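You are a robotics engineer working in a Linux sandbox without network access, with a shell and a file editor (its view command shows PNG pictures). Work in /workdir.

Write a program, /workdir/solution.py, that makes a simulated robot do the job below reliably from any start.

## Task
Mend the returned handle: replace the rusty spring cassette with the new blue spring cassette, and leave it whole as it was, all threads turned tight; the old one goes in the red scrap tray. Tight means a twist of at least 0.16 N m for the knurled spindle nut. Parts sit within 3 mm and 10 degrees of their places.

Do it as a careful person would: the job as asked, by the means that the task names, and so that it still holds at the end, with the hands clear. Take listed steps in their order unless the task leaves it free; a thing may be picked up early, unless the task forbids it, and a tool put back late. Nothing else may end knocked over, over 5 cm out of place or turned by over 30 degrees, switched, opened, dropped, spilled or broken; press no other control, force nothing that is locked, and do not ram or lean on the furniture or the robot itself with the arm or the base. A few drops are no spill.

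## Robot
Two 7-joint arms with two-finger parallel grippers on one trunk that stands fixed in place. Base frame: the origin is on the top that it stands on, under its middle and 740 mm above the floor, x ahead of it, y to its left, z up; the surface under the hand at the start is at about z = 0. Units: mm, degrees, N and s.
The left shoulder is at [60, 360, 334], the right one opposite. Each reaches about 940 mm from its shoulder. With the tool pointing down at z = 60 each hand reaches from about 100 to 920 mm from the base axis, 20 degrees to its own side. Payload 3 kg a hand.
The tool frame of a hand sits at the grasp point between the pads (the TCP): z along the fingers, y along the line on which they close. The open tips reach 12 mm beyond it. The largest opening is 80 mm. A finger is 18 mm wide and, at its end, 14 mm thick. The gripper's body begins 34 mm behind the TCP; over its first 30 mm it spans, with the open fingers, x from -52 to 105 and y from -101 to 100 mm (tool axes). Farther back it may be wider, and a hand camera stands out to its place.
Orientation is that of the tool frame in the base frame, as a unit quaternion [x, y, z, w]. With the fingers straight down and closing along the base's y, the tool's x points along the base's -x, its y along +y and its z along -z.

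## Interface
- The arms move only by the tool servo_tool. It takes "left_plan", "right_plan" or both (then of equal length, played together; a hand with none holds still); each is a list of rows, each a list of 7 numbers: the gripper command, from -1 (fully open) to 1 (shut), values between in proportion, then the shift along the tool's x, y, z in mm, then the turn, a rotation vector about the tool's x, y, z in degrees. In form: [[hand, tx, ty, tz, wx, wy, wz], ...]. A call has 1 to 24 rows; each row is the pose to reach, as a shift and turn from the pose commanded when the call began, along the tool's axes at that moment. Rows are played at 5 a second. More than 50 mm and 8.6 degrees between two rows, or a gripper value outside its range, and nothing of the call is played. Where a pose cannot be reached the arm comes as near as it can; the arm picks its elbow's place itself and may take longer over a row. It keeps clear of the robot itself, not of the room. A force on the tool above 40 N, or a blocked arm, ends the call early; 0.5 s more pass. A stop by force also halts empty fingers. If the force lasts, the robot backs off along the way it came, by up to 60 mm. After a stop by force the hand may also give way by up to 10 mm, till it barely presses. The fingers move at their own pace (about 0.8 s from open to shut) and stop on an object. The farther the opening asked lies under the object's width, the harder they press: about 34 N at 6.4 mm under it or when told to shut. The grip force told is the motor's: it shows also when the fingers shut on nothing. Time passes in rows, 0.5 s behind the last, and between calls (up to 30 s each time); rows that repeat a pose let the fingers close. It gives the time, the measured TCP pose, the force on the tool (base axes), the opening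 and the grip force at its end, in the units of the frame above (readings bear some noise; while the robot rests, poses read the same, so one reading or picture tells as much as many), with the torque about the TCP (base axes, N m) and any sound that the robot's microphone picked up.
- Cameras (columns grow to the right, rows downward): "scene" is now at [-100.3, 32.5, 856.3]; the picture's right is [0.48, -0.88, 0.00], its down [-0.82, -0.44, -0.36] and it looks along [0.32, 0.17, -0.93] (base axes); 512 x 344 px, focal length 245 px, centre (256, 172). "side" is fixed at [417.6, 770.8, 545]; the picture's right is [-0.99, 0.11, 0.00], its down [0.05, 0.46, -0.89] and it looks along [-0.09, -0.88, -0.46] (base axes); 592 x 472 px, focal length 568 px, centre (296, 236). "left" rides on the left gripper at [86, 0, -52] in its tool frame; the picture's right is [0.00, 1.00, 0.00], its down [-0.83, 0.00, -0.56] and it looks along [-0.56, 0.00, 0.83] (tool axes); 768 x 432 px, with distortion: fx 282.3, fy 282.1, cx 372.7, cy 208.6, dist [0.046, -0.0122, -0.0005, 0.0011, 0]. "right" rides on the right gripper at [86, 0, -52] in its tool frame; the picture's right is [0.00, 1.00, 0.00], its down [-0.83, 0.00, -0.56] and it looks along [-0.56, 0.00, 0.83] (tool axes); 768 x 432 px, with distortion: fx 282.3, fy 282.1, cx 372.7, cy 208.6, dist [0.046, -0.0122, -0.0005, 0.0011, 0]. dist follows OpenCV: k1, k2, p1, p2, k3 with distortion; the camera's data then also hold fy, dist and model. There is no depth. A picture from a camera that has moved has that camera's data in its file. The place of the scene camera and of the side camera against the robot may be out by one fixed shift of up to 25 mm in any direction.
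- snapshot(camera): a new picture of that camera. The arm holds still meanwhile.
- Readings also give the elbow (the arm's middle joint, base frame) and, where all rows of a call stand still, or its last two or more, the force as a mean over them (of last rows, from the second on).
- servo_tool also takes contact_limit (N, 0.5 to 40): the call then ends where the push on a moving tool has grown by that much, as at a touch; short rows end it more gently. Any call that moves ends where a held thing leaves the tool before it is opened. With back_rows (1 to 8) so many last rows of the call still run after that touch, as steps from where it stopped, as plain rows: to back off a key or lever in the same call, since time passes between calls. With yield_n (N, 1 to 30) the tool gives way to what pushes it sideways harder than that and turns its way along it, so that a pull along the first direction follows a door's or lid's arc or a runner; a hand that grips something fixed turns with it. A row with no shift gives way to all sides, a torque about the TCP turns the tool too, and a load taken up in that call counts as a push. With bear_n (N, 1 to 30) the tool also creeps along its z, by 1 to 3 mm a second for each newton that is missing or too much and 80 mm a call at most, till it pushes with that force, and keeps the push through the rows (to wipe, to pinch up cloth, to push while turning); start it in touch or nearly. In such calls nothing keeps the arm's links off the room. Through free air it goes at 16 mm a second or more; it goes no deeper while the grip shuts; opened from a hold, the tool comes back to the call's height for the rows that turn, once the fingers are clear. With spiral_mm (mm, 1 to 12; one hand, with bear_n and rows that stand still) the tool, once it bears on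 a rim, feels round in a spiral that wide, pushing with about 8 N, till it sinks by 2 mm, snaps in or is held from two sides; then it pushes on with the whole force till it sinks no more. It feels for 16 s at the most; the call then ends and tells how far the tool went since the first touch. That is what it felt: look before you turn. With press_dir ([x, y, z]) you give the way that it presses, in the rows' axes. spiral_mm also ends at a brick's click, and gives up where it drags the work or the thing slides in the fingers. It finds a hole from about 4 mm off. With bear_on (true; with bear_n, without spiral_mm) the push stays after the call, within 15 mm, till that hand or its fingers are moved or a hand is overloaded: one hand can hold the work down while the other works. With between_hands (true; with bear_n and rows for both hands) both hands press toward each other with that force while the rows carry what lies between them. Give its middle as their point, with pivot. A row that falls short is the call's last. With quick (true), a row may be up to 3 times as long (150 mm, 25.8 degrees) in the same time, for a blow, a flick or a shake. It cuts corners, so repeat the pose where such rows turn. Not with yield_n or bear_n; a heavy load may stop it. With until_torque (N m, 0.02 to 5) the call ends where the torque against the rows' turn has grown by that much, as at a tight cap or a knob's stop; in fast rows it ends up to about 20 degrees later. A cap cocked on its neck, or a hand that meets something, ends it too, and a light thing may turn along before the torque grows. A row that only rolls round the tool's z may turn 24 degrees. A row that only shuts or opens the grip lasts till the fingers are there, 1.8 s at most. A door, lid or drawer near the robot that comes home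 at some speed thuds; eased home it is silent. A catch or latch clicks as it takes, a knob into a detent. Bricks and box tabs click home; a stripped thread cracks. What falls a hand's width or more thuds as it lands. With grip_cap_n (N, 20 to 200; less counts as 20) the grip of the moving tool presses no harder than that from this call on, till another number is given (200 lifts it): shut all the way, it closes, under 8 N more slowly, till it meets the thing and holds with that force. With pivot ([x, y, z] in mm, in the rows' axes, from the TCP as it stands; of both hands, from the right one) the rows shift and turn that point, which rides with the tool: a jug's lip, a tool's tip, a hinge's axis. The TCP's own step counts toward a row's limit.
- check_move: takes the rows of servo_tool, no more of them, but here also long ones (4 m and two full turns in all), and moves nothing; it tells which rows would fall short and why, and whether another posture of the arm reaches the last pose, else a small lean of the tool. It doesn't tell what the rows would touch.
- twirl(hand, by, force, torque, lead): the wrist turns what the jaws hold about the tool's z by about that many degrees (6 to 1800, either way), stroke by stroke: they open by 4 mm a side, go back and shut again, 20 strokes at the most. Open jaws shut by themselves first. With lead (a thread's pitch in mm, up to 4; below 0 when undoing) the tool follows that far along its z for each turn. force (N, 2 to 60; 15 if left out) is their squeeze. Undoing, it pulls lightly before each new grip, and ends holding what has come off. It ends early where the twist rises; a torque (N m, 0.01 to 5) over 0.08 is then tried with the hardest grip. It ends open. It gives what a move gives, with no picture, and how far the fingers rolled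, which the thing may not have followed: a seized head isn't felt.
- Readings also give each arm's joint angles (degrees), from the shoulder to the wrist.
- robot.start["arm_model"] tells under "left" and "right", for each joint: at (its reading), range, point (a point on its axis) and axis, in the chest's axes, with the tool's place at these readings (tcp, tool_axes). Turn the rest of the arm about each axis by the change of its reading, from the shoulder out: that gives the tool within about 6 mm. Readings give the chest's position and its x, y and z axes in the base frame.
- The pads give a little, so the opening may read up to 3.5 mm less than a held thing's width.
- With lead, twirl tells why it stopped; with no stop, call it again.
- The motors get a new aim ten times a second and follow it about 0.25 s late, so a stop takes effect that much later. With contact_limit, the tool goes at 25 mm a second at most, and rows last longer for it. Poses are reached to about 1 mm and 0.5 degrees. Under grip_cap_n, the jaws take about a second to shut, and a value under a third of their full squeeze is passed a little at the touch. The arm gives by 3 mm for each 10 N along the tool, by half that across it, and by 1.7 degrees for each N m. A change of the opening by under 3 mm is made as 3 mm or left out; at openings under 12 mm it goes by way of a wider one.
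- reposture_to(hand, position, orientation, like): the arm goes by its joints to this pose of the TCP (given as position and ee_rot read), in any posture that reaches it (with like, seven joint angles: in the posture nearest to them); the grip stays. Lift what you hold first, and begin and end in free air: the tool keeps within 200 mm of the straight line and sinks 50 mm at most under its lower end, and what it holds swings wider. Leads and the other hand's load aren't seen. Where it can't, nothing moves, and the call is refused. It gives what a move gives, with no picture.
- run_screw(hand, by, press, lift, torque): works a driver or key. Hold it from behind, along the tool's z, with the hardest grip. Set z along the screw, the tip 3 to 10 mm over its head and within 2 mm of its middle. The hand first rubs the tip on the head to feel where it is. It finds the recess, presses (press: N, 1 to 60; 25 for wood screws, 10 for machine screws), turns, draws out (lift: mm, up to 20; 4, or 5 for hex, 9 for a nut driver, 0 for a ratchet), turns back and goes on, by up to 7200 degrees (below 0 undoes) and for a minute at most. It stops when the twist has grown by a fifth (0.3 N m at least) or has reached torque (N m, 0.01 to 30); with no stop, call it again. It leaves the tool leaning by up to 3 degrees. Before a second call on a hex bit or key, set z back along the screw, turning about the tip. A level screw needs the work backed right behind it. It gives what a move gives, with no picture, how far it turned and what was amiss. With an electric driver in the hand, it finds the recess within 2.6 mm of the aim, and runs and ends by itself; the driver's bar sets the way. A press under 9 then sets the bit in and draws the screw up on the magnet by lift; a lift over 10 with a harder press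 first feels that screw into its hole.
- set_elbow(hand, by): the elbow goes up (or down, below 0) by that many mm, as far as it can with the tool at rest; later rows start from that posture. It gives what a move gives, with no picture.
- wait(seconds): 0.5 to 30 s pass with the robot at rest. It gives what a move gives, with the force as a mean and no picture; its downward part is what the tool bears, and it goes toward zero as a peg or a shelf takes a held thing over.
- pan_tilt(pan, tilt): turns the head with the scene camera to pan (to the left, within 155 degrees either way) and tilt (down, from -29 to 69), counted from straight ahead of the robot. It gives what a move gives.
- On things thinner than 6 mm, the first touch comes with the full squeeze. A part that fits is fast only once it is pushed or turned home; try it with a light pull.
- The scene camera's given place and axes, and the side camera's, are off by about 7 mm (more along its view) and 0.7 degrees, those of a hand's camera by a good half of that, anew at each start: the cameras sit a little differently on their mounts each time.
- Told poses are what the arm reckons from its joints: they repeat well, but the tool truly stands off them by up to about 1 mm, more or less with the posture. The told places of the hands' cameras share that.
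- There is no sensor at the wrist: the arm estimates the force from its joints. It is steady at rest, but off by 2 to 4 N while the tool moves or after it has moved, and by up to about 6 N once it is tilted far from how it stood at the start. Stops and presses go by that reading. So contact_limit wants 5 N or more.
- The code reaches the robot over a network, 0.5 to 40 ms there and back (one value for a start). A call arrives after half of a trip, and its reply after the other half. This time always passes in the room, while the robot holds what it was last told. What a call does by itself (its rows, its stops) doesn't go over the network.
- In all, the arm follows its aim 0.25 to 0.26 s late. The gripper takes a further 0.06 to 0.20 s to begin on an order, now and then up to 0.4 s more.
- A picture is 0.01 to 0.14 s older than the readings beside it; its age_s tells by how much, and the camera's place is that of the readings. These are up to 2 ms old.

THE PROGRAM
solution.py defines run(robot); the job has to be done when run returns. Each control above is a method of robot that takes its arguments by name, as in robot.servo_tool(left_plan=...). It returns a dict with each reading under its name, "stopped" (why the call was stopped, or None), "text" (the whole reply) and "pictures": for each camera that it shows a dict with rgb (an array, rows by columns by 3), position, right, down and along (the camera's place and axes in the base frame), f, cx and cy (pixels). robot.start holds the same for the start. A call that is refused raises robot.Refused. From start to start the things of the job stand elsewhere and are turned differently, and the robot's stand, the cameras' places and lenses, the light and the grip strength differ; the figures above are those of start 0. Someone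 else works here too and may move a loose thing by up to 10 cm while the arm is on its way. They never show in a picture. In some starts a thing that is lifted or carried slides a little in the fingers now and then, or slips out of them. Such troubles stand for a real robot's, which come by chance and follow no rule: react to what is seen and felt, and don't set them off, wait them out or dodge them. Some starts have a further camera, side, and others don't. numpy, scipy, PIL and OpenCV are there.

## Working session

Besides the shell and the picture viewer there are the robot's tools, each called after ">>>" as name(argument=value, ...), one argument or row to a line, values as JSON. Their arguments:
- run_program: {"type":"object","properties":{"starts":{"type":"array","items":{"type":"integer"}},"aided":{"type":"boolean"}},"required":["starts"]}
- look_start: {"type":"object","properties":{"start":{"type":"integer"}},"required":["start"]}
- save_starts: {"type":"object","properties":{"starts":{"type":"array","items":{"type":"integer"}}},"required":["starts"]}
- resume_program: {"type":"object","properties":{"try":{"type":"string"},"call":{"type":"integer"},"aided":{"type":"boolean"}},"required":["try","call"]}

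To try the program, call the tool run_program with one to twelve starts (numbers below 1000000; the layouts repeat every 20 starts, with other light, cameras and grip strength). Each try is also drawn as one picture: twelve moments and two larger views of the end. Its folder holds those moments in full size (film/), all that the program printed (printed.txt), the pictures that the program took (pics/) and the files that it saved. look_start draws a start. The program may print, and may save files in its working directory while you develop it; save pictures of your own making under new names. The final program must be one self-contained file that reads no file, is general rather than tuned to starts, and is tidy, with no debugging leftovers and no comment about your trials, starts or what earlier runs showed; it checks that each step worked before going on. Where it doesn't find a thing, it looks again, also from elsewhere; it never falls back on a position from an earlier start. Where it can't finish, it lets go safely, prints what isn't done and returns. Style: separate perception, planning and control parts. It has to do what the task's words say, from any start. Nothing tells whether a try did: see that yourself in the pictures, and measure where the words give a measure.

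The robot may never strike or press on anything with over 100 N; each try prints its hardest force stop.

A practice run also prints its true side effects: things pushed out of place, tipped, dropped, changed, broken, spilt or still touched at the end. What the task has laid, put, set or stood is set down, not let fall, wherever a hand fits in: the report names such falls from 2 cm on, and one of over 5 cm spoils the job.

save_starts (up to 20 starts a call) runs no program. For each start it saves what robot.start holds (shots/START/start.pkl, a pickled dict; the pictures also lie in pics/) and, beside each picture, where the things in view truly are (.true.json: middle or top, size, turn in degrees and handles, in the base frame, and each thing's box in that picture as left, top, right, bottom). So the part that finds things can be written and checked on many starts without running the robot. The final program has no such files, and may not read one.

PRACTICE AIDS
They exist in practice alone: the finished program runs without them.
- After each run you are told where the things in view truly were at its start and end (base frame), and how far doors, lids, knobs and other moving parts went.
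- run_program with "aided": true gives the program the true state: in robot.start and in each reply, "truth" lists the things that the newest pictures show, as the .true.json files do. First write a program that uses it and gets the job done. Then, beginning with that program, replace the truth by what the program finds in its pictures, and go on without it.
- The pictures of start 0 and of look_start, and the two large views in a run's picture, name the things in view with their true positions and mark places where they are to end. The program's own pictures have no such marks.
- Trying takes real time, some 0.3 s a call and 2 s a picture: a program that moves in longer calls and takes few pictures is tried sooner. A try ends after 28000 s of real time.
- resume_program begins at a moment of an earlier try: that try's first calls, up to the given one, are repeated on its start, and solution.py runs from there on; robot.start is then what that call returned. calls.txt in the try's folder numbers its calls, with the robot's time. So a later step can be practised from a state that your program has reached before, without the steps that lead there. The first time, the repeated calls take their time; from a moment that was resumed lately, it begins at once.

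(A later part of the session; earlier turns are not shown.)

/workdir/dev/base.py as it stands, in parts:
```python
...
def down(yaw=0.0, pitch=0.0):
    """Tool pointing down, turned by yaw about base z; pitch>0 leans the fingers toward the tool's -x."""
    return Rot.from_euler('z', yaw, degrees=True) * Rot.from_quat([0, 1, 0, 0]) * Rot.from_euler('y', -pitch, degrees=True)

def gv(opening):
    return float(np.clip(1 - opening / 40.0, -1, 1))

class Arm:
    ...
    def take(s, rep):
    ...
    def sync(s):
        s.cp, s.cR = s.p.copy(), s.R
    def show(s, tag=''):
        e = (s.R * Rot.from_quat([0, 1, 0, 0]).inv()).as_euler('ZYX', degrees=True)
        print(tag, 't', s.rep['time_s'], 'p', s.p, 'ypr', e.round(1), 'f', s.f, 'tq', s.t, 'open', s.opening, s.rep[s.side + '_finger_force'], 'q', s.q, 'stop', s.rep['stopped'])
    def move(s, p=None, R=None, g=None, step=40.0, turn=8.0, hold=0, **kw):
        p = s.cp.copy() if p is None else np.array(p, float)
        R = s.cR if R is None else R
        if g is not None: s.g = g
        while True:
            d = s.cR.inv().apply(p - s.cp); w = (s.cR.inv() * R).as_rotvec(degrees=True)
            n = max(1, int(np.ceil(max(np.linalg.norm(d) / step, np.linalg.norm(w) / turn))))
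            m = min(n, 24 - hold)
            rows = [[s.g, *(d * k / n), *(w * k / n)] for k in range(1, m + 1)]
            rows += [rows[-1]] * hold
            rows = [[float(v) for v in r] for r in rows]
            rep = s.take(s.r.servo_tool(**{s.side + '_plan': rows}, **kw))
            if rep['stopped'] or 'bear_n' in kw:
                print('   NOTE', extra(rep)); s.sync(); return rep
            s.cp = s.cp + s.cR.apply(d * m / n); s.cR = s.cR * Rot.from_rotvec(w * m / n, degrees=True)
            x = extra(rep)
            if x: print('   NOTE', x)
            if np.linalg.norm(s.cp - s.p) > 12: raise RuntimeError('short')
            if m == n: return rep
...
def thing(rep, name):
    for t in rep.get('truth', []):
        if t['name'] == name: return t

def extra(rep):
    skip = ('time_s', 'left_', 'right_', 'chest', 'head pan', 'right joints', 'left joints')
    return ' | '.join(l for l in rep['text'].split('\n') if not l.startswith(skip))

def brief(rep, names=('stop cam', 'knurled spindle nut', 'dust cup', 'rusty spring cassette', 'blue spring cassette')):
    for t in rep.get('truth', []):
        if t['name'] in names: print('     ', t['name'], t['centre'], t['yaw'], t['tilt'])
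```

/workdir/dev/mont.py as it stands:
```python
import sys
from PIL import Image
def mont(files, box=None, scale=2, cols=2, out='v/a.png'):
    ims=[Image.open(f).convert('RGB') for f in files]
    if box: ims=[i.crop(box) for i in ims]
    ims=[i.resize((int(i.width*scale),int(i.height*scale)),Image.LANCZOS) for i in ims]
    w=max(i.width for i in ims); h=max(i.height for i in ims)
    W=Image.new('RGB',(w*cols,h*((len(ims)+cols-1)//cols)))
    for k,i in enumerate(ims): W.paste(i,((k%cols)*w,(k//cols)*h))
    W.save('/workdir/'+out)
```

View /workdir/v/a.png

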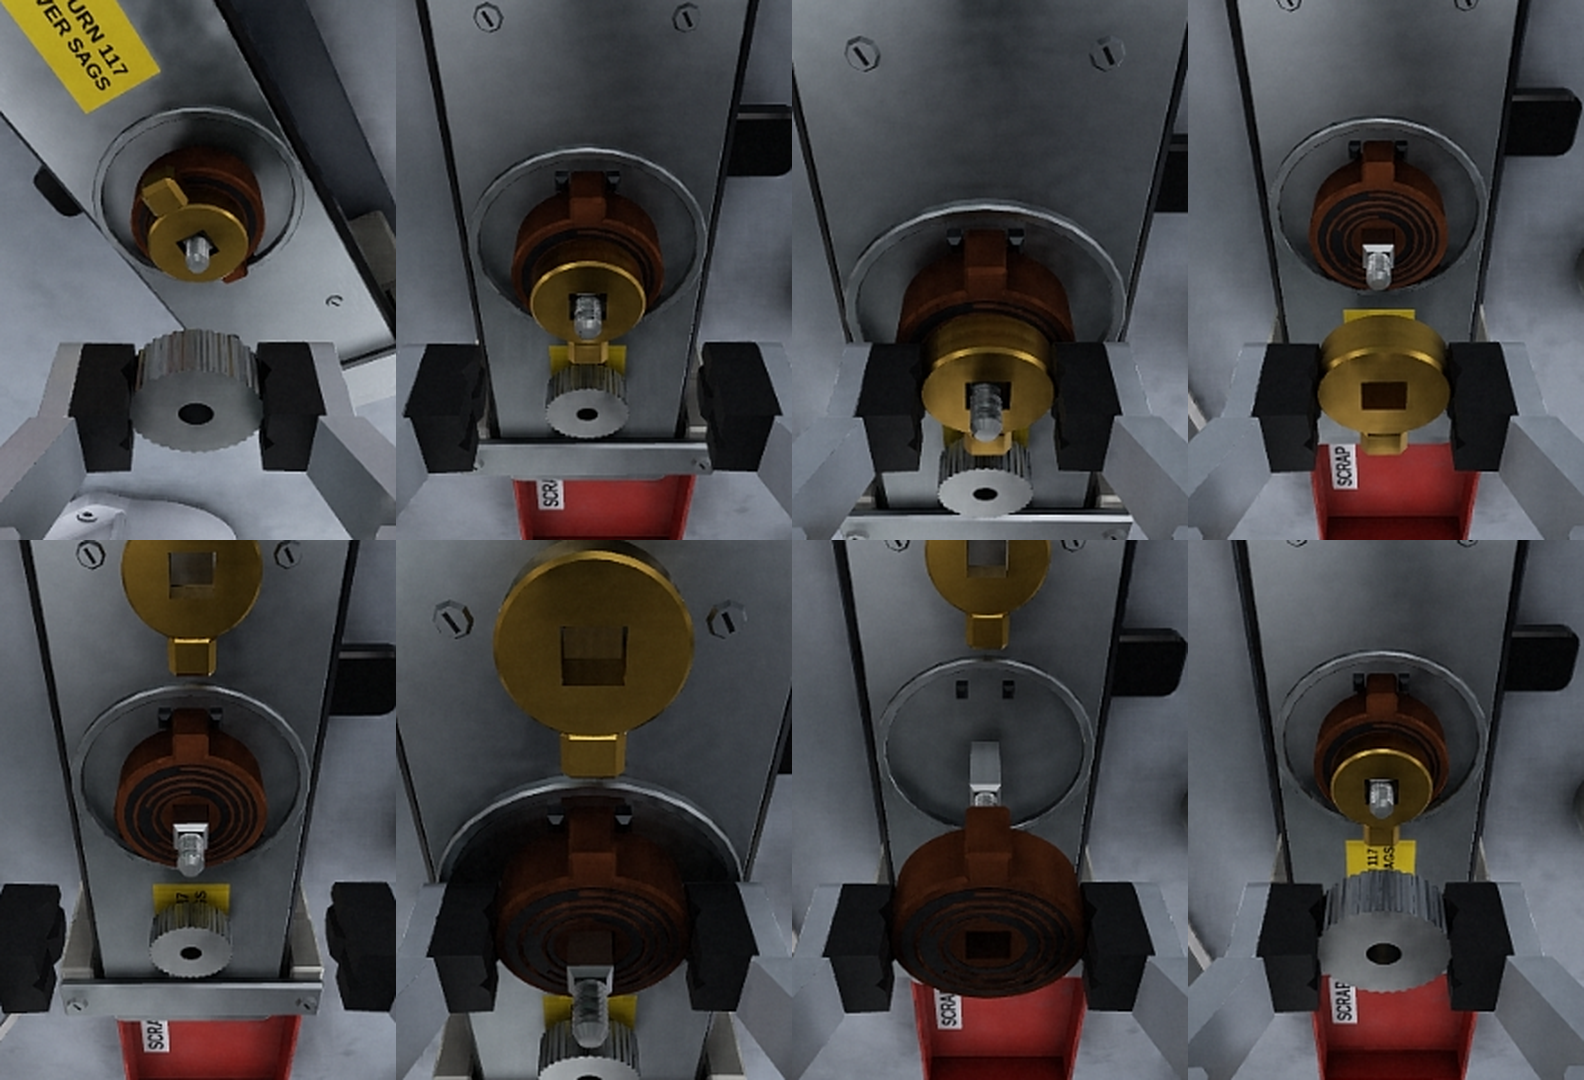

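View /workdir/v/b.png

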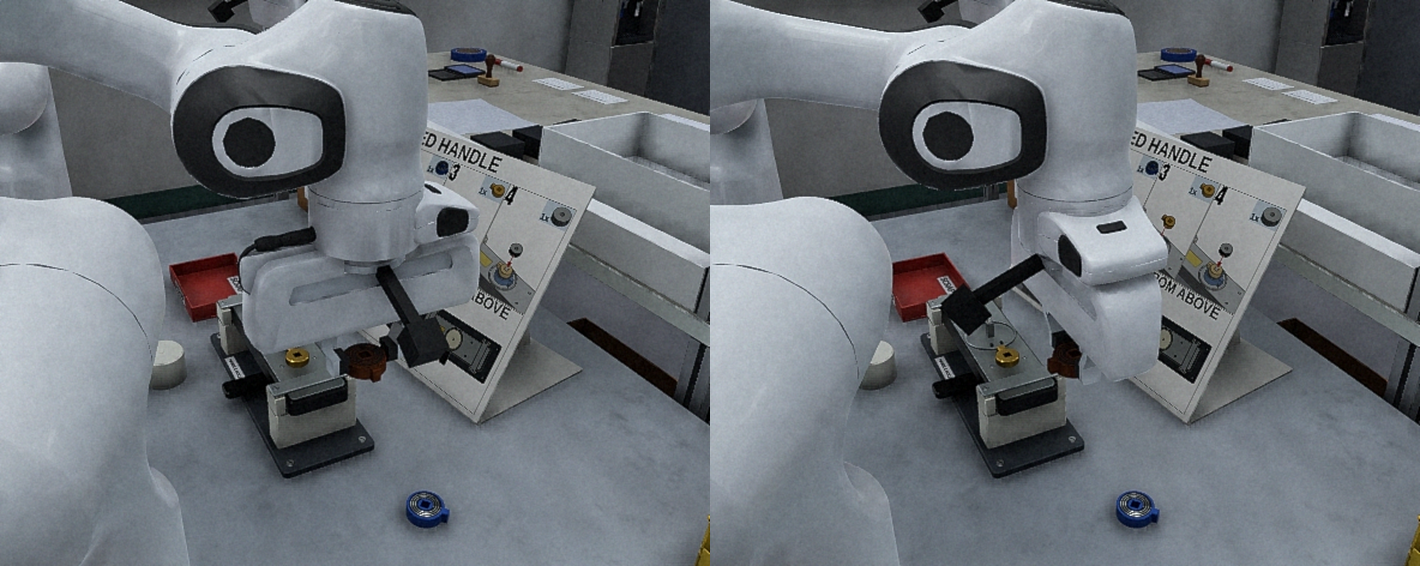

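```bash
cd /workdir; sed -n 72,82p runs/006_start1/calls.txt; cat > dev/e5.py <<'EOF'
def run(robot):
    A = Arm(robot, 'right'); A.show()
    x, y = 300, -20
    for dx, dy, dyaw in [(0,0,0),(0.6,0,0),(1.2,0,0),(2,0,0),(3,0,0),(0,1,0),(0,2,0),(0,-1,0),(0,-2,0),(0,0,4),(0,0,8),(0,0,12),(0,0,0)]:
        A.move([x+dx, y+dy, 132], down(90+dyaw), hold=1)
        A.move([x+dx, y+dy, 92], step=2, contact_limit=8)
        print((dx,dy,dyaw), A.p, A.f, A.t, A.opening, A.rep['stopped'] is not None)
        A.move([A.cp[0], A.cp[1], 135], step=8)
    brief(robot.snapshot(camera='right'))
EOF
sed -i "s/print('   NOTE', extra(rep)); s.sync(); return rep/s.sync(); return rep/" dev/base.py
cat dev/base.py dev/e5.py > solution.py
python3 -c "
import sys; sys.path.insert(0,'dev')
from mont import *
mont(['runs/004_start1/pics/031_side.png'],(130,130,330,330),4,1,'v/b.png')
"
```

```text
72 243.1 s snapshot
73 244.0 s servo_tool
74 244.9 s servo_tool
75 245.8 s servo_tool
76 246.7 s servo_tool
77 247.7 s servo_tool
78 248.4 s servo_tool
79 248.4 s snapshot
80 249.9 s servo_tool
81 251.2 s servo_tool
82 251.2 s snapshot
```

View /workdir/v/b.png

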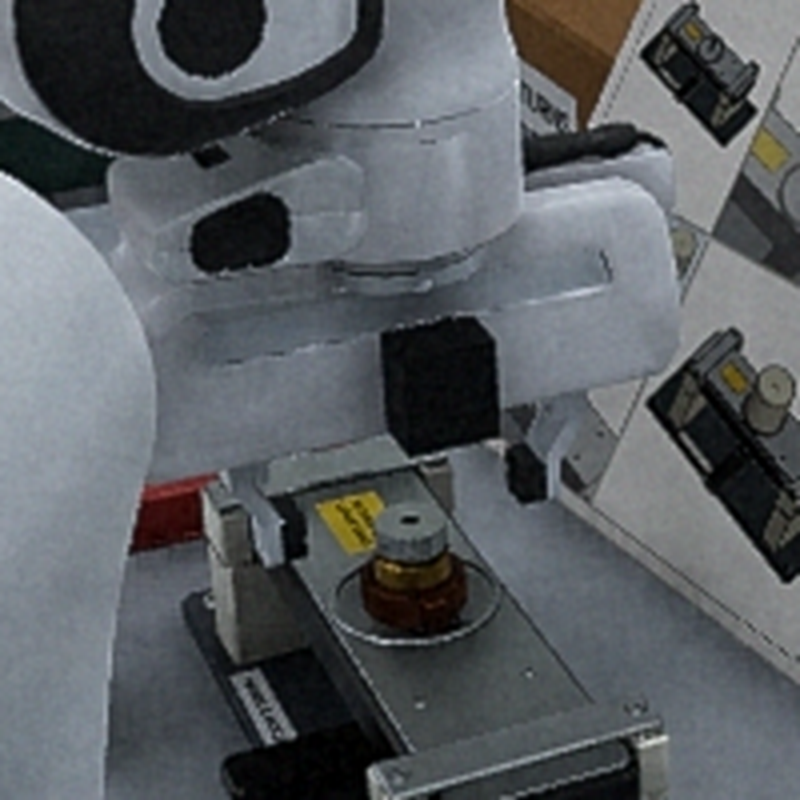

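>>> resume_program(
  try="006_start1",
  call=79,
  aided=true,
)

```text
start 1: the program ran to its end; ended at 324 s after 40 calls; force stops 0; side effects: old cassette is still touched; picture: runs/007_start1/film.png
truly, at the start (base frame, mm): blue spring cassette middle [358.0, -275.0, 7.0], turned -49.0 degrees; dust cup middle [300.0, -20.0, 100.0], turned -90.0 degrees; red scrap tray top [290.0, 260.0, 4.0], turned -90.0 degrees; returns carton middle [620.0, 410.0, 65.0], turned -88.0 degrees; handle leaflet middle [539.0, 37.0, 133.0], turned -80.0 degrees; foam block middle [870.0, 340.0, 130.0]; test bin middle [620.0, -500.0, 38.0], turned -93.0 degrees; red scrap tray middle [290.0, 260.0, 13.0], turned -90.0 degrees
truly, at the end (base frame, mm): blue spring cassette middle [358.0, -275.0, 7.0], turned -49.0 degrees; stop cam middle [300.0, -74.0, 85.0], turned -90.0 degrees; knurled spindle nut middle [300.0, 38.0, 86.0], turned 165.0 degrees; dust cup middle [170.0, 70.0, 20.0], turned -90.0 degrees; rusty spring cassette middle [299.0, -23.0, 127.0], turned -90.0 degrees; red scrap tray top [290.0, 260.0, 4.0], turned -90.0 degrees; handle leaflet middle [539.0, 37.0, 133.0], turned -80.0 degrees; red scrap tray middle [290.0, 260.0, 13.0], turned -90.0 degrees; returns carton middle [620.0, 410.0, 65.0], turned -88.0 degrees; foam block middle [870.0, 340.0, 130.0]
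 t 248.4 p [299.6 -20.  145.1] ypr [90.2  0.   0. ] f [ 1.4  0.7 -2.9] tq [-0.32  0.27 -0.17] open 36.9 23.8 q [9.3, -2.1, 46.0, 153.4, 3.2, 28.0, -37.7] stop None
(0, 0, 0) [300.  -20.1  95.6] [ 1.4 -0.9  0.4] [0.06 0.08 0.04] 36.9 True
(0.6, 0, 0) [300.5 -20.   95.5] [ 1.5 -0.2  3. ] [-0.15  0.27  0.06] 36.9 True
(1.2, 0, 0) [300.9 -20.4  95.5] [ 0.  -0.1  1.7] [0.04 0.27 0.12] 36.9 True
(2, 0, 0) [302.  -19.9 116.2] [-0.3  0.5  2. ] [-0.15  0.07  0.09] 36.9 True
(3, 0, 0) [304.  -19.4 125.1] [ 1.   1.3 -0.6] [-0.03  0.18  0.04] 36.9 True
(0, 1, 0) [299.7 -19.5  95.4] [-0.2  0.2  0.2] [0.   0.05 0.27] 36.9 True
(0, 2, 0) [300.3 -18.9 108.1] [ 2.1 -1.1  1.6] [0.11 0.34 0.24] 36.9 True
(0, -1, 0) [300.  -19.7  95.5] [1.6 1.7 0.9] [-0.15  0.12  0.05] 36.9 True
(0, -2, 0) [300.1 -21.2 115.5] [ 1.7 -0.3  0.2] [0.07 0.2  0.03] 36.9 True
(0, 0, 4) [299.9 -21.  115.3] [1.8 1.4 1. ] [-0.17  0.19  0.04] 36.9 True
(0, 0, 8) [300.3 -19.8 114.1] [ 1.5 -0.3  1.5] [-0.17  0.11  0.12] 36.9 True
(0, 0, 12) [299.3 -19.8 115.1] [2.5 1.2 0.7] [0.05 0.21 0.2 ] 36.9 True
(0, 0, 0) [300.1 -19.7  95.6] [1.3 1.5 0.8] [0.   0.22 0.12] 36.9 True
      blue spring cassette [358.0, -275.0, 7.0] -49.0 0
      stop cam [300.0, -74.0, 85.0] -90.0 0
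      knurled spindle nut [300.0, 38.0, 86.0] 165.0 0
      dust cup [170.0, 70.0, 20.0] -90.0 0
      rusty spring cassette [299.0, -23.0, 127.0] -90.0 0
```

```bash
cd /workdir; cat > dev/e6.py <<'EOF'
def run(robot):
    A = Arm(robot, 'right'); A.show(); A.g = 1
    x, y = 300, -20
    def call(rows, **kw):
        r = A.take(robot.servo_tool(right_plan=[[float(v) for v in q] for q in rows], **kw)); A.sync(); A.show('  >'); print('     ', extra(r))
    for dx, dy, dyaw in [(3,0,0),(0,-2,0),(0,0,5),(1.5,1.5,-3)]:
        A.move([x+dx, y+dy, 132], down(90+dyaw), hold=1)
        A.move([x+dx, y+dy, 92], step=2, contact_limit=8)
        print((dx,dy,dyaw), A.p, A.f, A.t, A.opening, A.rep['stopped'] is not None)
        call([[1,0,0,0,0,0,0]]*2, bear_n=8, spiral_mm=3)
        if A.p[2] > 97:
            call([[1,0,0,0,0,0,a] for a in (1,2,3,4,5,6,5,4,3,2,1,0,-1,-2,-3,-4,-5,-6,-5,-4,-3,-2,-1,0)], bear_n=6, yield_n=3)
        brief(robot.snapshot(camera='right'), ['rusty spring cassette'])
        A.move([A.cp[0], A.cp[1], 135], step=8)
    A.move([x, y, 132], down(90), hold=1)
    A.move([x, y, 92], step=2, contact_limit=8); A.show('cas in')
    A.move(g=gv(55)); A.move([x, y, 130]); A.move([x, y-58, 130]); A.move([x, y-58, 93.5], step=10); A.move(g=1); A.show('cam')
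    A.move([x, y-58, 135]); A.move([x, y, 135], hold=1); A.move([x, y, 100], step=2, contact_limit=8); A.show('cam in')
    A.move(g=gv(45)); A.move([x, y, 130]); A.move([x, y+58, 130]); A.move([x, y+58, 93.5], step=10); A.move(g=1); A.show('nut')
    A.move([x, y+58, 135]); A.move([x, y, 135], hold=1); A.move([x, y, 110], step=1, contact_limit=6); A.show('nut on')
    brief(robot.snapshot(camera='right'))
    for i in range(6):
        r = A.take(robot.twirl(hand='right', by=720, force=15, lead=1.0, torque=0.24)); A.show('twirl'); print(extra(r)); brief(robot.snapshot(camera='right'), ['knurled spindle nut'])
        if r['stopped']: break
EOF
sed -i "s/print(tag, 't', s.rep\['time_s'\], 'p', s.p, 'ypr', e.round(1), 'f', s.f, 'tq', s.t, 'open', s.opening, s.rep\[s.side + '_finger_force'\], 'q', s.q, 'stop', s.rep\['stopped'\])/print(tag, s.rep['time_s'], s.p, e.round(1), 'f', s.f, 'tz', s.t[2], 'op', s.opening, s.rep[s.side + '_finger_force'], 'q', np.round(s.q).astype(int), 'STOP' if s.rep['stopped'] else '')/" dev/base.py
sed -i '1a np.set_printoptions(suppress=True, linewidth=200)' dev/base.py
cat dev/base.py dev/e6.py > solution.py
```

```text
(no output)
```

>>> resume_program(
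  try="006_start1",
  call=79,
  aided=true,
)

```text
start 1: the program ran to its end; ended at 488 s after 45 calls; force stops 0; side effects: none; picture: runs/008_start1/film.png
truly, at the start (base frame, mm): blue spring cassette middle [358.0, -275.0, 7.0], turned -49.0 degrees; dust cup middle [300.0, -20.0, 100.0], turned -90.0 degrees; red scrap tray top [290.0, 260.0, 4.0], turned -90.0 degrees; returns carton middle [620.0, 410.0, 65.0], turned -88.0 degrees; handle leaflet middle [539.0, 37.0, 133.0], turned -80.0 degrees; foam block middle [870.0, 340.0, 130.0]; test bin middle [620.0, -500.0, 38.0], turned -93.0 degrees; red scrap tray middle [290.0, 260.0, 13.0], turned -90.0 degrees
truly, at the end (base frame, mm): blue spring cassette middle [358.0, -275.0, 7.0], turned -49.0 degrees; stop cam middle [300.0, -16.0, 98.0], turned -92.0 degrees; knurled spindle nut middle [300.0, -20.0, 108.0], turned -177.0 degrees; dust cup middle [170.0, 70.0, 20.0], turned -90.0 degrees; rusty spring cassette middle [300.0, -23.0, 87.0], turned -90.0 degrees; red scrap tray top [290.0, 260.0, 4.0], turned -90.0 degrees; handle leaflet middle [539.0, 37.0, 133.0], turned -80.0 degrees; red scrap tray middle [290.0, 260.0, 13.0], turned -90.0 degrees; returns carton middle [620.0, 410.0, 65.0], turned -88.0 degrees; foam block middle [870.0, 340.0, 130.0]
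-23.0, 87.0] -90.0 0
(0, 0, 5) [300.4 -19.9  99.2] [ 0.4 -0.2  0.4] [ 0.25 -0.16  0.11] 36.9 True
  > 287.9 [299.9 -19.4  95.5] [92.4  0.3  0. ] f [ 1.8 -0.2  1.2] tz 0.02 op 36.9 23.9 q [ 13  10  39 152 -18  21 -24] STOP
      the right tool went since the first touch: [-0.2, 0.4, -3.5] | stopped in row 2 (right hand): it sank and bears again, or is held from two sides; the commanded pose is now the measured one
      rusty spring cassette [300.0, -22.0, 87.0] -88.0 1
(1.5, 1.5, -3) [301.8 -18.5 115.7] [0.5 0.  1.9] [0.11 0.16 0.13] 36.9 True
  > 297.8 [300.5 -19.7  96.9] [87.7 -0.2 -0.3] f [1.6 1.9 0.3] tz 0.26 op 36.9 24.3 q [ 12  10  39 153 -18  20 -20] STOP
      the right tool went since the first touch: [-1.5, -0.9, -18.8] | stopped in row 2 (right hand): it sank and bears again, or is held from two sides; the commanded pose is now the measured one
      rusty spring cassette [300.0, -22.0, 89.0] -93.0 2
cas in 305.0 [299.8 -19.5  95.4] [89.8 -0.2  0. ] f [0.2 0.8 0.8] tz 0.13 op 36.9 23.5 q [ 12  10  39 153 -18  20 -22] STOP
cam 310.7 [300.2 -78.8  94.3] [89.9 -0.2  0. ] f [2.8 0.1 1.2] tz 0.01 op 25.8 23.4 q [  6   3  42 161  -7  16 -35] 
cam in 316.7 [300.5 -20.4 107. ] [89.8 -0.2  0. ] f [1.7 0.5 0.1] tz 0.22 op 25.8 23.5 q [  8   8  44 153 -14  22 -25] STOP
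nut 322.0 [299.3  38.2  93. ] [89.8 -0.1 -0.1] f [ 1.   0.4 -0.6] tz 0.24 op 24.7 23.7 q [ 16  18  39 143 -26  25 -12] 
nut on 327.8 [300.2 -19.8 121.5] [89.8 -0.2  0. ] f [1.3 1.7 0.6] tz 0.03 op 24.7 23.0 q [  5   4  48 153  -7  24 -30] STOP
      blue spring cassette [358.0, -275.0, 7.0] -49.0 0
      stop cam [300.0, -16.0, 98.0] -90.0 0
      knurled spindle nut [300.0, -20.0, 114.0] 165.0 0
      dust cup [170.0, 70.0, 20.0] -90.0 0
      rusty spring cassette [300.0, -23.0, 87.0] -91.0 0
twirl 377.4 [300.4 -19.5 118.1] [89.4 -0.2  0.5] f [ 1.   1.1 -0.9] tz -0.02 op 38.8 0.1 q [ 18   4  36 153  -5  24 -32] 
fingers rolled: 720.0 | strokes: 6
      knurled spindle nut [300.0, -20.0, 112.0] 165.0 0
twirl 427.8 [300.4 -19.3 115.8] [89.7 -0.4  0.7] f [ 0.8  0.3 -0.2] tz -0.03 op 38.8 0.1 q [ 22   4  32 153  -4  23 -33] 
fingers rolled: 720.0 | strokes: 6
      knurled spindle nut [300.0, -20.0, 110.0] 165.0 0
twirl 487.9 [300.2 -19.4 114.8] [105.3  -0.4   0.8] f [ 1.6  1.2 -0.6] tz -0.09 op 38.8 0.1 q [ 22   5  32 153  -4  24 -48] STOP
fingers rolled: 674.0 | strokes: 7 | stopped: the twist at the wrist rose to the torque asked for
      knurled spindle nut [300.0, -20.0, 108.0] -177.0 0
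```

```bash
cd /workdir; head -22 runs/008_start1/printed.txt | cut -c1-330
```

```text
 248.4 [299.7 -20.3 145. ] [90.2  0.   0. ] f [ 1.4  0.7 -2.9] tz -0.17 op 36.9 22.6 q [  9  -2  46 153   3  28 -38] 
(3, 0, 0) [302.1 -19.1 124.3] [-0.9  0.4 -0.5] [ 0.11  0.21 -0.13] 36.9 True
  > 256.9 [300.3 -20.4  95.6] [90.5 -0.1 -0.1] f [1.7 1.6 1.6] tz 0.13 op 36.9 23.7 q [ 12  10  39 153 -18  20 -23] STOP
      the right tool went since the first touch: [-1.7, -0.4, -20.8] | stopped in row 2 (right hand): it sank and bears again, or is held from two sides; the commanded pose is now the measured one
      rusty spring cassette [300.0, -23.0, 87.0] -90.0 0
(0, -2, 0) [300.7 -20.3 106.1] [-0.2  4.1  0. ] [ 0.    0.1  -0.22] 36.9 True
  > 271.6 [300.8 -20.   95.5] [89.8  0.5 -0. ] f [ 0.3 -1.   1.2] tz 0.07 op 36.9 23.3 q [ 12  10  39 152 -18  21 -22] STOP
      the right tool went since the first touch: [0.6, 0.3, 0.1] | stopped in row 2 (right hand): it sank and bears again, or is held from two sides; the commanded pose is now the measured one
      rusty spring cassette [300.0, -23.0, 87.0] -90.0 0
(0, 0, 5) [300.4 -19.9  99.2] [ 0.4 -0.2  0.4] [ 0.25 -0.16  0.11] 36.9 True
  > 287.9 [299.9 -19.4  95.5] [92.4  0.3  0. ] f [ 1.8 -0.2  1.2] tz 0.02 op 36.9 23.9 q [ 13  10  39 152 -18  21 -24] STOP
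      the right tool went since the first touch: [-0.2, 0.4, -3.5] | stopped in row 2 (right hand): it sank and bears again, or is held from two sides; the commanded pose is now the measured one
      rusty spring cassette [300.0, -22.0, 87.0] -88.0 1
(1.5, 1.5, -3) [301.8 -18.5 115.7] [0.5 0.  1.9] [0.11 0.16 0.13] 36.9 True
  > 297.8 [300.5 -19.7  96.9] [87.7 -0.2 -0.3] f [1.6 1.9 0.3] tz 0.26 op 36.9 24.3 q [ 12  10  39 153 -18  20 -20] STOP
      the right tool went since the first touch: [-1.5, -0.9, -18.8] | stopped in row 2 (right hand): it sank and bears again, or is held from two sides; the commanded pose is now the measured one
      rusty spring cassette [300.0, -22.0, 89.0] -93.0 2
cas in 305.0 [299.8 -19.5  95.4] [89.8 -0.2  0. ] f [0.2 0.8 0.8] tz 0.13 op 36.9 23.5 q [ 12  10  39 153 -18  20 -22] STOP
cam 310.7 [300.2 -78.8  94.3] [89.9 -0.2  0. ] f [2.8 0.1 1.2] tz 0.01 op 25.8 23.4 q [  6   3  42 161  -7  16 -35] 
cam in 316.7 [300.5 -20.4 107. ] [89.8 -0.2  0. ] f [1.7 0.5 0.1] tz 0.22 op 25.8 23.5 q [  8   8  44 153 -14  22 -25] STOP
nut 322.0 [299.3  38.2  93. ] [89.8 -0.1 -0.1] f [ 1.   0.4 -0.6] tz 0.24 op 24.7 23.7 q [ 16  18  39 143 -26  25 -12] 
nut on 327.8 [300.2 -19.8 121.5] [89.8 -0.2  0. ] f [1.3 1.7 0.6] tz 0.03 op 24.7 23.0 q [  5   4  48 153  -7  24 -30] STOP
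```

```bash
cd /workdir; tail -4 runs/008_start1/calls.txt; cat > dev/e7.py <<'EOF'
def yaw(A): return (A.R * Rot.from_quat([0, 1, 0, 0]).inv()).as_euler('ZYX', degrees=True)[0]
def run(robot):
    A = Arm(robot, 'right'); A.show(); A.g = 1
    def call(rows, **kw):
        r = A.take(robot.servo_tool(right_plan=[[float(v) for v in q] for q in rows], **kw)); A.sync(); return r
    call([[1,0,0,0,0,0,0]]*4, grip_cap_n=200); A.show('grip')
    tot = 0
    for d in [-0.5]*2 + [0.5]*8 + [2]*14 + [5]*10:
        r = call([[1,0,0,0,0,0,d]]*3); tot += d
        t = thing(robot.snapshot(camera='right'), 'knurled spindle nut') if abs(d) > 1 else None
        print(tot, round(yaw(A), 2), A.t[2], A.q[6], t and t['yaw'], extra(r))
EOF
cat dev/base.py dev/e7.py > solution.py
```

```text
121 427.8 s twirl
122 427.8 s snapshot
123 487.9 s twirl
124 487.9 s snapshot
```

>>> resume_program(
  try="008_start1",
  call=124,
  aided=true,
)

```text
start 1: the program ran to its end; ended at 528 s after 59 calls; force stops 0; side effects: spindle nut is still touched; picture: runs/009_start1/film.png
truly, at the start (base frame, mm): blue spring cassette middle [358.0, -275.0, 7.0], turned -49.0 degrees; dust cup middle [300.0, -20.0, 100.0], turned -90.0 degrees; red scrap tray top [290.0, 260.0, 4.0], turned -90.0 degrees; returns carton middle [620.0, 410.0, 65.0], turned -88.0 degrees; handle leaflet middle [539.0, 37.0, 133.0], turned -80.0 degrees; foam block middle [870.0, 340.0, 130.0]; test bin middle [620.0, -500.0, 38.0], turned -93.0 degrees; red scrap tray middle [290.0, 260.0, 13.0], turned -90.0 degrees
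truly, at the end (base frame, mm): blue spring cassette middle [358.0, -275.0, 7.0], turned -49.0 degrees; stop cam middle [300.0, -16.0, 98.0], turned -92.0 degrees; knurled spindle nut middle [300.0, -20.0, 108.0], turned 170.0 degrees; dust cup middle [170.0, 70.0, 20.0], turned -90.0 degrees; rusty spring cassette middle [300.0, -23.0, 87.0], turned -90.0 degrees; red scrap tray top [290.0, 260.0, 4.0], turned -90.0 degrees; handle leaflet middle [539.0, 37.0, 133.0], turned -80.0 degrees; red scrap tray middle [290.0, 260.0, 13.0], turned -90.0 degrees; returns carton middle [620.0, 410.0, 65.0], turned -88.0 degrees; foam block middle [870.0, 340.0, 130.0]
 487.9 [300.2 -19.3 114.8] [105.3  -0.4   0.8] f [ 1.7  1.1 -0.7] tz -0.09 op 38.8 0.1 q [ 22   5  32 153  -4  24 -48] 
grip 489.7 [300.2 -19.3 114.8] [105.4  -0.4   0.9] f [ 1.8  1.3 -0.8] tz -0.1 op 24.3 40.0 q [ 22   5  32 153  -4  23 -48] 
-0.5 105.69 -0.18 -48.2 None 
-1.0 106.1 -0.13 -48.4 None 
-0.5 106.26 -0.09 -48.5 None 
0.0 106.01 0.12 -48.7 None 
0.5 105.36 0.16 -48.1 None 
1.0 104.79 0.26 -47.4 None 
1.5 104.22 0.21 -47.3 None 
2.0 103.9 0.2 -46.6 None 
2.5 103.23 0.1 -46.0 None 
3.0 102.82 0.23 -45.4 None 
5.0 101.03 0.15 -44.0 179.0 
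7.0 99.01 0.14 -41.2 177.0 
9.0 97.06 0.25 -39.7 176.0 
11.0 95.1 0.14 -37.7 175.0 
13.0 93.0 0.26 -36.0 174.0 
15.0 90.89 0.25 -33.8 174.0 
17.0 88.87 0.09 -31.4 174.0 
19.0 87.0 0.15 -29.5 174.0 
21.0 84.81 0.19 -27.9 174.0 
23.0 83.1 0.26 -26.0 173.0 
25.0 80.75 0.13 -23.7 173.0 
27.0 78.55 0.26 -21.6 173.0 
29.0 76.67 0.11 -19.5 173.0 
31.0 74.72 -0.14 -18.1 173.0 
36.0 69.64 0.19 -12.1 173.0 
41.0 65.19 0.32 -7.8 173.0 
46.0 60.0 0.33 -2.7 171.0 
51.0 54.67 0.37 2.3 170.0 
56.0 49.54 0.14 7.9 170.0 
61.0 44.67 -0.01 12.4 170.0 
66.0 39.41 0.06 16.9 170.0 
71.0 34.66 0.33 22.0 170.0 
76.0 30.13 0.31 26.0 170.0 
81.0 24.82 0.26 31.6 170.0
```

```bash
cd /workdir; cat > dev/e8.py <<'EOF'
def yaw(A): return (A.R * Rot.from_quat([0, 1, 0, 0]).inv()).as_euler('ZYX', degrees=True)[0]
def run(robot):
    A = Arm(robot, 'right'); A.show(); A.g = 1
    for tq in (0.16, 0.2, 0.24, 0.24, 0.3, 0.3, 0.4, 0.5, 0.7, 1.0, 0.24, 0.3):
        r = A.take(robot.twirl(hand='right', by=60, force=15, lead=1.0, torque=tq))
        t = thing(robot.snapshot(camera='right'), 'knurled spindle nut')
        print(tq, r['time_s'], round(yaw(A), 1), A.p, t['yaw'], extra(r), [k for k in r if not k.startswith(('left', 'right', 'chest'))] if tq == 0.16 else '')
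EOF
cat dev/base.py dev/e8.py > solution.py
```

```text
(no output)
```

>>> resume_program(
  try="008_start1",
  call=124,
  aided=true,
)

```text
start 1: the program ran to its end; ended at 659 s after 24 calls; force stops 0; side effects: none; picture: runs/010_start1/film.png
truly, at the start (base frame, mm): blue spring cassette middle [358.0, -275.0, 7.0], turned -49.0 degrees; dust cup middle [300.0, -20.0, 100.0], turned -90.0 degrees; red scrap tray top [290.0, 260.0, 4.0], turned -90.0 degrees; returns carton middle [620.0, 410.0, 65.0], turned -88.0 degrees; handle leaflet middle [539.0, 37.0, 133.0], turned -80.0 degrees; foam block middle [870.0, 340.0, 130.0]; test bin middle [620.0, -500.0, 38.0], turned -93.0 degrees; red scrap tray middle [290.0, 260.0, 13.0], turned -90.0 degrees
truly, at the end (base frame, mm): blue spring cassette middle [358.0, -275.0, 7.0], turned -49.0 degrees; stop cam middle [300.0, -16.0, 98.0], turned -92.0 degrees; knurled spindle nut middle [300.0, -20.0, 108.0], turned 178.0 degrees; dust cup middle [170.0, 70.0, 20.0], turned -90.0 degrees; rusty spring cassette middle [300.0, -23.0, 87.0], turned -90.0 degrees; red scrap tray top [290.0, 260.0, 4.0], turned -90.0 degrees; handle leaflet middle [539.0, 37.0, 133.0], turned -80.0 degrees; red scrap tray middle [290.0, 260.0, 13.0], turned -90.0 degrees; returns carton middle [620.0, 410.0, 65.0], turned -88.0 degrees; foam block middle [870.0, 340.0, 130.0]
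 487.9 [300.3 -19.6 114.7] [105.3  -0.4   0.8] f [ 1.7  1.1 -0.7] tz -0.09 op 38.8 0.2 q [ 22   5  32 153  -4  24 -48] 
0.16 504.1 44.9 [301.  -19.  114.8] -178.0 fingers rolled: 60.0 | strokes: 3 ['stopped', 'text', 'time_s', 'head pan, tilt', 'fingers rolled', 'strokes', 'truth', 'pictures']
0.2 517.5 42.9 [300.7 -19.4 114.8] -178.0 fingers rolled: 31.0 | strokes: 2 | stopped: the twist at the wrist rose to the torque asked for 
0.24 525.1 -17.1 [300.2 -20.1 114.9] -179.0 fingers rolled: 60.0 | strokes: 1 
0.24 539.5 -31.9 [300.2 -19.7 114.8] -179.0 fingers rolled: 60.0 | strokes: 1 
0.3 558.4 10.8 [300.3 -19.9 114.9] -180.0 fingers rolled: 17.0 | strokes: 2 | stopped: the twist at the wrist rose to the torque asked for 
0.3 573.9 12.0 [300.5 -19.8 114.8] -180.0 fingers rolled: 60.0 | strokes: 2 
0.4 589.2 13.2 [299.5 -20.2 114.7] 179.0 fingers rolled: 60.0 | strokes: 2 
0.5 605.0 14.6 [300.  -20.  114.7] 178.0 fingers rolled: 60.0 | strokes: 2 
0.7 611.3 -45.4 [300.5 -19.5 114.7] 178.0 fingers rolled: 60.0 | strokes: 1 
1.0 624.6 -44.4 [300.7 -20.3 114.5] 178.0 fingers rolled: 60.0 | strokes: 1 
0.24 644.0 11.3 [300.5 -19.8 114.7] 178.0 fingers rolled: 2.0 | strokes: 2 | stopped: the twist at the wrist rose to the torque asked for 
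0.3 658.9 11.8 [300.5 -19.8 114.7] 178.0 fingers rolled: 60.0 | strokes: 2
```

```bash
cd /workdir; cat > dev/e9.py <<'EOF'
def yaw(A): return (A.R * Rot.from_quat([0, 1, 0, 0]).inv()).as_euler('ZYX', degrees=True)[0]
def run(robot):
    A = Arm(robot, 'right'); A.show(); A.g = 1
    def call(rows, **kw):
        r = A.take(robot.servo_tool(right_plan=[[float(v) for v in q] for q in rows], **kw)); A.sync(); return r
    def nut(): return thing(robot.snapshot(camera='right'), 'knurled spindle nut')['yaw']
    def series(tag, g, d, n=20, rows=1):
        T = []; Y = []; y0 = yaw(A)
        for i in range(n):
            call([[g,0,0,0,0,0,d]]*rows); T.append(A.t[2]); Y.append(yaw(A) - (y0 - d*(i+1)))
        print(tag, 'F', A.rep['right_finger_force'], 'tz', np.round([np.mean(T), np.std(T)], 3), 'lag', np.round([np.mean(Y), np.std(Y)], 2), 'nut', nut(), np.round(T[:14], 2))
    o = gv(39)
    series('air +', o, 3); series('air -', o, -3); series('air +', o, 3, rows=3); series('air -', o, -3, rows=3)
    for cap in (20, 30, 200):
        call([[1,0,0,0,0,0,0]]*6, grip_cap_n=cap)
        series('grip %d' % cap, 1, 3)
        call([[o,0,0,0,0,0,0]]*3); call([[o,0,0,0,0,0,-20*k] for k in (1,2,3)])
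    call([[1,0,0,0,0,0,0]]*6)
    call([[1,0,0,0,0,0,20*k] for k in (1,2,3,4)]); print('fast', nut(), A.t[2], extra(A.rep))
    for i in range(12):
        call([[1,0,0,0,0,0,-6]]); print('undo', round(yaw(A), 1), A.t[2], nut())
    for i in range(20):
        call([[1,0,0,0,0,0,5]]); print('do', round(yaw(A), 1), A.t[2], nut())
EOF
cat dev/base.py dev/e9.py > solution.py
```

```text
(no output)
```

>>> resume_program(
  try="008_start1",
  call=124,
  aided=true,
)

```text
start 1: the program ran to its end; ended at 646 s after 223 calls; force stops 0; side effects: spindle nut is still touched; picture: runs/011_start1/film.png
truly, at the start (base frame, mm): blue spring cassette middle [358.0, -275.0, 7.0], turned -49.0 degrees; dust cup middle [300.0, -20.0, 100.0], turned -90.0 degrees; red scrap tray top [290.0, 260.0, 4.0], turned -90.0 degrees; returns carton middle [620.0, 410.0, 65.0], turned -88.0 degrees; handle leaflet middle [539.0, 37.0, 133.0], turned -80.0 degrees; foam block middle [870.0, 340.0, 130.0]; test bin middle [620.0, -500.0, 38.0], turned -93.0 degrees; red scrap tray middle [290.0, 260.0, 13.0], turned -90.0 degrees
truly, at the end (base frame, mm): blue spring cassette middle [358.0, -275.0, 7.0], turned -49.0 degrees; stop cam middle [300.0, -16.0, 98.0], turned -92.0 degrees; knurled spindle nut middle [300.0, -20.0, 108.0], turned 169.0 degrees; dust cup middle [170.0, 70.0, 20.0], turned -90.0 degrees; rusty spring cassette middle [300.0, -23.0, 87.0], turned -90.0 degrees; red scrap tray top [290.0, 260.0, 4.0], turned -90.0 degrees; handle leaflet middle [539.0, 37.0, 133.0], turned -80.0 degrees; red scrap tray middle [290.0, 260.0, 13.0], turned -90.0 degrees; returns carton middle [620.0, 410.0, 65.0], turned -88.0 degrees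; foam block middle [870.0, 340.0, 130.0]
 487.9 [300.3 -19.6 114.7] [105.3  -0.4   0.8] f [ 1.7  1.1 -0.7] tz -0.09 op 38.8 0.2 q [ 22   5  32 153  -4  24 -48] 
air + F 0.1 tz [0.018 0.078] lag [0.2  0.13] nut -177.0 [-0.06  0.04 -0.02  0.09 -0.11  0.01 -0.06  0.09  0.17  0.13 -0.05  0.09  0.08 -0.15]
air - F 0.1 tz [-0.03   0.104] lag [-0.16  0.15] nut -177.0 [ 0.   -0.05  0.11  0.09 -0.13 -0.06 -0.02  0.16  0.04  0.06 -0.02  0.02  0.08  0.05]
air + F 0.0 tz [-0.011  0.052] lag [-0.03  0.13] nut -177.0 [-0.02  0.11  0.02  0.    0.   -0.11 -0.05  0.03  0.07  0.   -0.03  0.05  0.02 -0.05]
air - F 0.1 tz [-0.051  0.087] lag [-0.17  0.12] nut -177.0 [-0.15 -0.05 -0.06 -0.05 -0.13 -0.17 -0.24 -0.12 -0.01  0.07  0.05  0.11  0.04  0.01]
grip 20 F 17.5 tz [0.096 0.128] lag [0.13 0.14] nut -178.0 [ 0.15  0.21  0.15  0.17  0.    0.12 -0.13  0.06  0.    0.17  0.18  0.2   0.22  0.17]
grip 30 F 27.6 tz [0.222 0.108] lag [0.27 0.2 ] nut 177.0 [0.29 0.31 0.25 0.33 0.28 0.27 0.22 0.25 0.13 0.14 0.28 0.42 0.31 0.27]
grip 200 F 40.1 tz [0.257 0.186] lag [0.7  0.23] nut 169.0 [ 0.11  0.22  0.45  0.58  0.64  0.47  0.52  0.19  0.17  0.02  0.14 -0.05  0.11  0.26]
fast 169.0 0.44 
undo 31.1 -0.33 169.0
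undo 36.7 -0.42 169.0
undo 42.8 -0.23 169.0
undo 49.0 -0.37 170.0
undo 55.2 -0.26 170.0
undo 61.4 -0.16 170.0
undo 66.7 -0.22 170.0
undo 72.6 -0.46 170.0
undo 79.1 -0.4 171.0
undo 85.2 -0.11 171.0
undo 91.6 -0.06 171.0
undo 96.7 -0.47 171.0
do 93.3 0.28 171.0
do 88.4 0.45 171.0
do 83.0 0.44 170.0
do 77.8 0.17 170.0
do 72.8 0.0 170.0
do 67.8 0.13 170.0
do 63.3 0.17 170.0
do 57.9 0.29 170.0
do 53.1 0.27 170.0
do 47.6 0.17 170.0
do 42.7 -0.01 170.0
do 37.6 -0.13 170.0
do 33.2 0.25 170.0
do 28.2 0.18 170.0
do 22.8 0.16 169.0
do 17.9 0.1 169.0
do 12.6 0.06 169.0
do 7.6 0.0 169.0
do 3.2 0.25 169.0
do -1.8 0.34 169.0
```

```bash
cd /workdir; cat > dev/ba.py <<'EOF'
import numpy as np, cv2, json, glob, itertools
from scipy.spatial.transform import Rotation as Rot
from scipy.optimize import least_squares
np.set_printoptions(suppress=True, linewidth=200, precision=3)
def load(f):
    d = json.load(open(f[:-4] + '.json')); d['rgb'] = cv2.imread(f)[:, :, ::-1].copy(); return d
class Cam:
    def __init__(s, d, fix=np.zeros(6)):
        s.d = d; s.rgb = d['rgb']
        M = np.array([d['right'], d['down'], d['along']], float).T
        u, _, vt = np.linalg.svd(M); M = u @ vt
        s.p = np.array(d['position'], float) + M @ fix[:3]; s.M = M @ Rot.from_rotvec(fix[3:6], degrees=True).as_matrix()
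        s.K = np.array([[d['f'], 0, d['cx']], [0, d.get('fy', d['f']), d['cy']], [0, 0, 1.]]); s.D = np.array(d.get('dist', [0]*5), float)
    def proj(s, P):
        Q = (np.atleast_2d(P) - s.p) @ s.M
        return cv2.projectPoints(Q.astype(float), np.zeros(3), np.zeros(3), s.K, s.D)[0][:, 0]
    def ray(s, uv):
        n = cv2.undistortPoints(np.array(uv, float).reshape(-1, 1, 2), s.K, s.D)[:, 0]
        r = np.c_[n, np.ones(len(n))] @ s.M.T; return r / np.linalg.norm(r, axis=1)[:, None]
    def at(s, uv, z):
        r = s.ray(uv); return s.p + r * ((z - s.p[2]) / r[:, 2])[:, None]
    def top(s, x0, x1, y0, y1, z, k):
        X, Y = np.meshgrid(np.arange(x1, x0, -1/k), np.arange(y1, y0, -1/k), indexing='ij')
        uv = s.proj(np.c_[X.ravel(), Y.ravel(), np.full(X.size, z)]).reshape(*X.shape, 2).astype(np.float32)
        return cv2.remap(s.rgb, uv[..., 0], uv[..., 1], cv2.INTER_CUBIC)
def gap(a, b, ua, ub):
    ra, rb = a.ray(ua), b.ray(ub); n = np.cross(ra, rb); n /= np.linalg.norm(n, axis=1)[:, None]
    d = b.p - a.p; c = (ra * rb).sum(1); t = (ra @ d - c * (rb @ d)) / (1 - c * c)
    return n @ d, t, c
def calibrate(files):
    D = [load(f) for f in files]; sift = cv2.SIFT_create(contrastThreshold=0.02, enable_precise_upscale=True)
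    F = [sift.detectAndCompute(cv2.cvtColor(d['rgb'], cv2.COLOR_RGB2GRAY), None) for d in D]; pairs = []
    for i, j in itertools.combinations(range(len(D)), 2):
        m = [a for a, b in cv2.BFMatcher().knnMatch(F[i][1], F[j][1], k=2) if a.distance < .7 * b.distance]
        if len(m) < 8: continue
        ua = np.array([F[i][0][a.queryIdx].pt for a in m]); ub = np.array([F[j][0][a.trainIdx].pt for a in m])
        g, t, c = gap(Cam(D[i]), Cam(D[j]), ua, ub)
        ok = (abs(g) < 15) & (t > 50) & (t < 500) & (c < .995) & (np.linalg.norm(ua - ub, axis=1) > 3)
        if ok.sum() > 5: pairs.append((i, j, ua[ok][:60], ub[ok][:60]))
    def res(x):
        C = [Cam(d, x) for d in D]; out = []
        for i, j, ua, ub in pairs:
            g, t, c = gap(C[i], C[j], ua, ub); out.append(g / t * 282)
        return np.concatenate(out)
    r = least_squares(res, np.zeros(6), loss='cauchy', f_scale=.5)
    print(len(pairs), len(r.fun), np.median(abs(res(np.zeros(6)))), np.median(abs(r.fun)), r.x)
    return r.x
if __name__ == '__main__':
    fs = sorted(glob.glob('runs/002_start1/pics/*_right.png') + glob.glob('runs/004_start1/pics/*_right.png'))
    x = calibrate(fs); np.save('dev/fix1.npy', x)
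    calibrate(sorted(glob.glob('runs/002_start1/pics/*_right.png')))
    calibrate(sorted(glob.glob('runs/004_start1/pics/*_right.png')))
EOF
python3 dev/ba.py
```

```text
108 3109 0.9980408772347742 0.4362398469549238 [-0.3    1.869 -3.4    0.391  0.201  0.258]
28 1187 0.850331344948471 0.29439704238368564 [-120.128    6.775   -5.654   -0.152    0.602    0.24 ]
27 589 0.7642462707928833 0.4156397590803556 [-0.438  1.507 -3.715  0.329  0.229  0.177]/workdir/dev/ba.py:27: RuntimeWarning: invalid value encountered in divide
  ra, rb = a.ray(ua), b.ray(ub); n = np.cross(ra, rb); n /= np.linalg.norm(n, axis=1)[:, None]
/workdir/dev/ba.py:28: RuntimeWarning: invalid value encountered in divide
  d = b.p - a.p; c = (ra * rb).sum(1); t = (ra @ d - c * (rb @ d)) / (1 - c * c)
```

```bash
cd /workdir; cat > dev/meas.py <<'EOF'
import sys; sys.path.insert(0,'dev')
from ba import *
fix=np.load('dev/fix1.npy')
def tv(f,x0,x1,y0,y1,z,k,step=10,c=(300,-20),gain=1.6):
    C=Cam(load(f),fix); im=C.top(c[0]+x0,c[0]+x1,c[1]+y0,c[1]+y1,z,k); im=np.clip(255*(im/255.*gain)**.75,0,255).astype(np.uint8).copy()
    for x in range(int(np.ceil(x0/step))*step,x1+1,step):
        r=int((x1-x)*k); cv2.line(im,(0,r),(8,r),(255,0,0),1); cv2.putText(im,str(x),(9,r+4),0,.35,(255,0,0),1)
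        for y in range(int(np.ceil(y0/step))*step,y1+1,step): cv2.circle(im,(int((y1-y)*k),r),1,(255,0,255),-1)
    for y in range(int(np.ceil(y0/step))*step,y1+1,step*2 if k*step<40 else step):
        cv2.putText(im,str(y),(int((y1-y)*k)-10,10),0,.35,(255,0,0),1)
    return im
def save(ims,axis=0,out='v/a.png'): cv2.imwrite(out,np.concatenate(ims,axis)[:,:,::-1])
if __name__=='__main__':
    f='runs/002_start1/pics/014_right.png'
    save([tv(f,-100,65,-165,165,8,4.5),tv(f,-55,55,-165,165,80,4.5)])
EOF
python3 dev/meas.py
```

```text
(no output)
```

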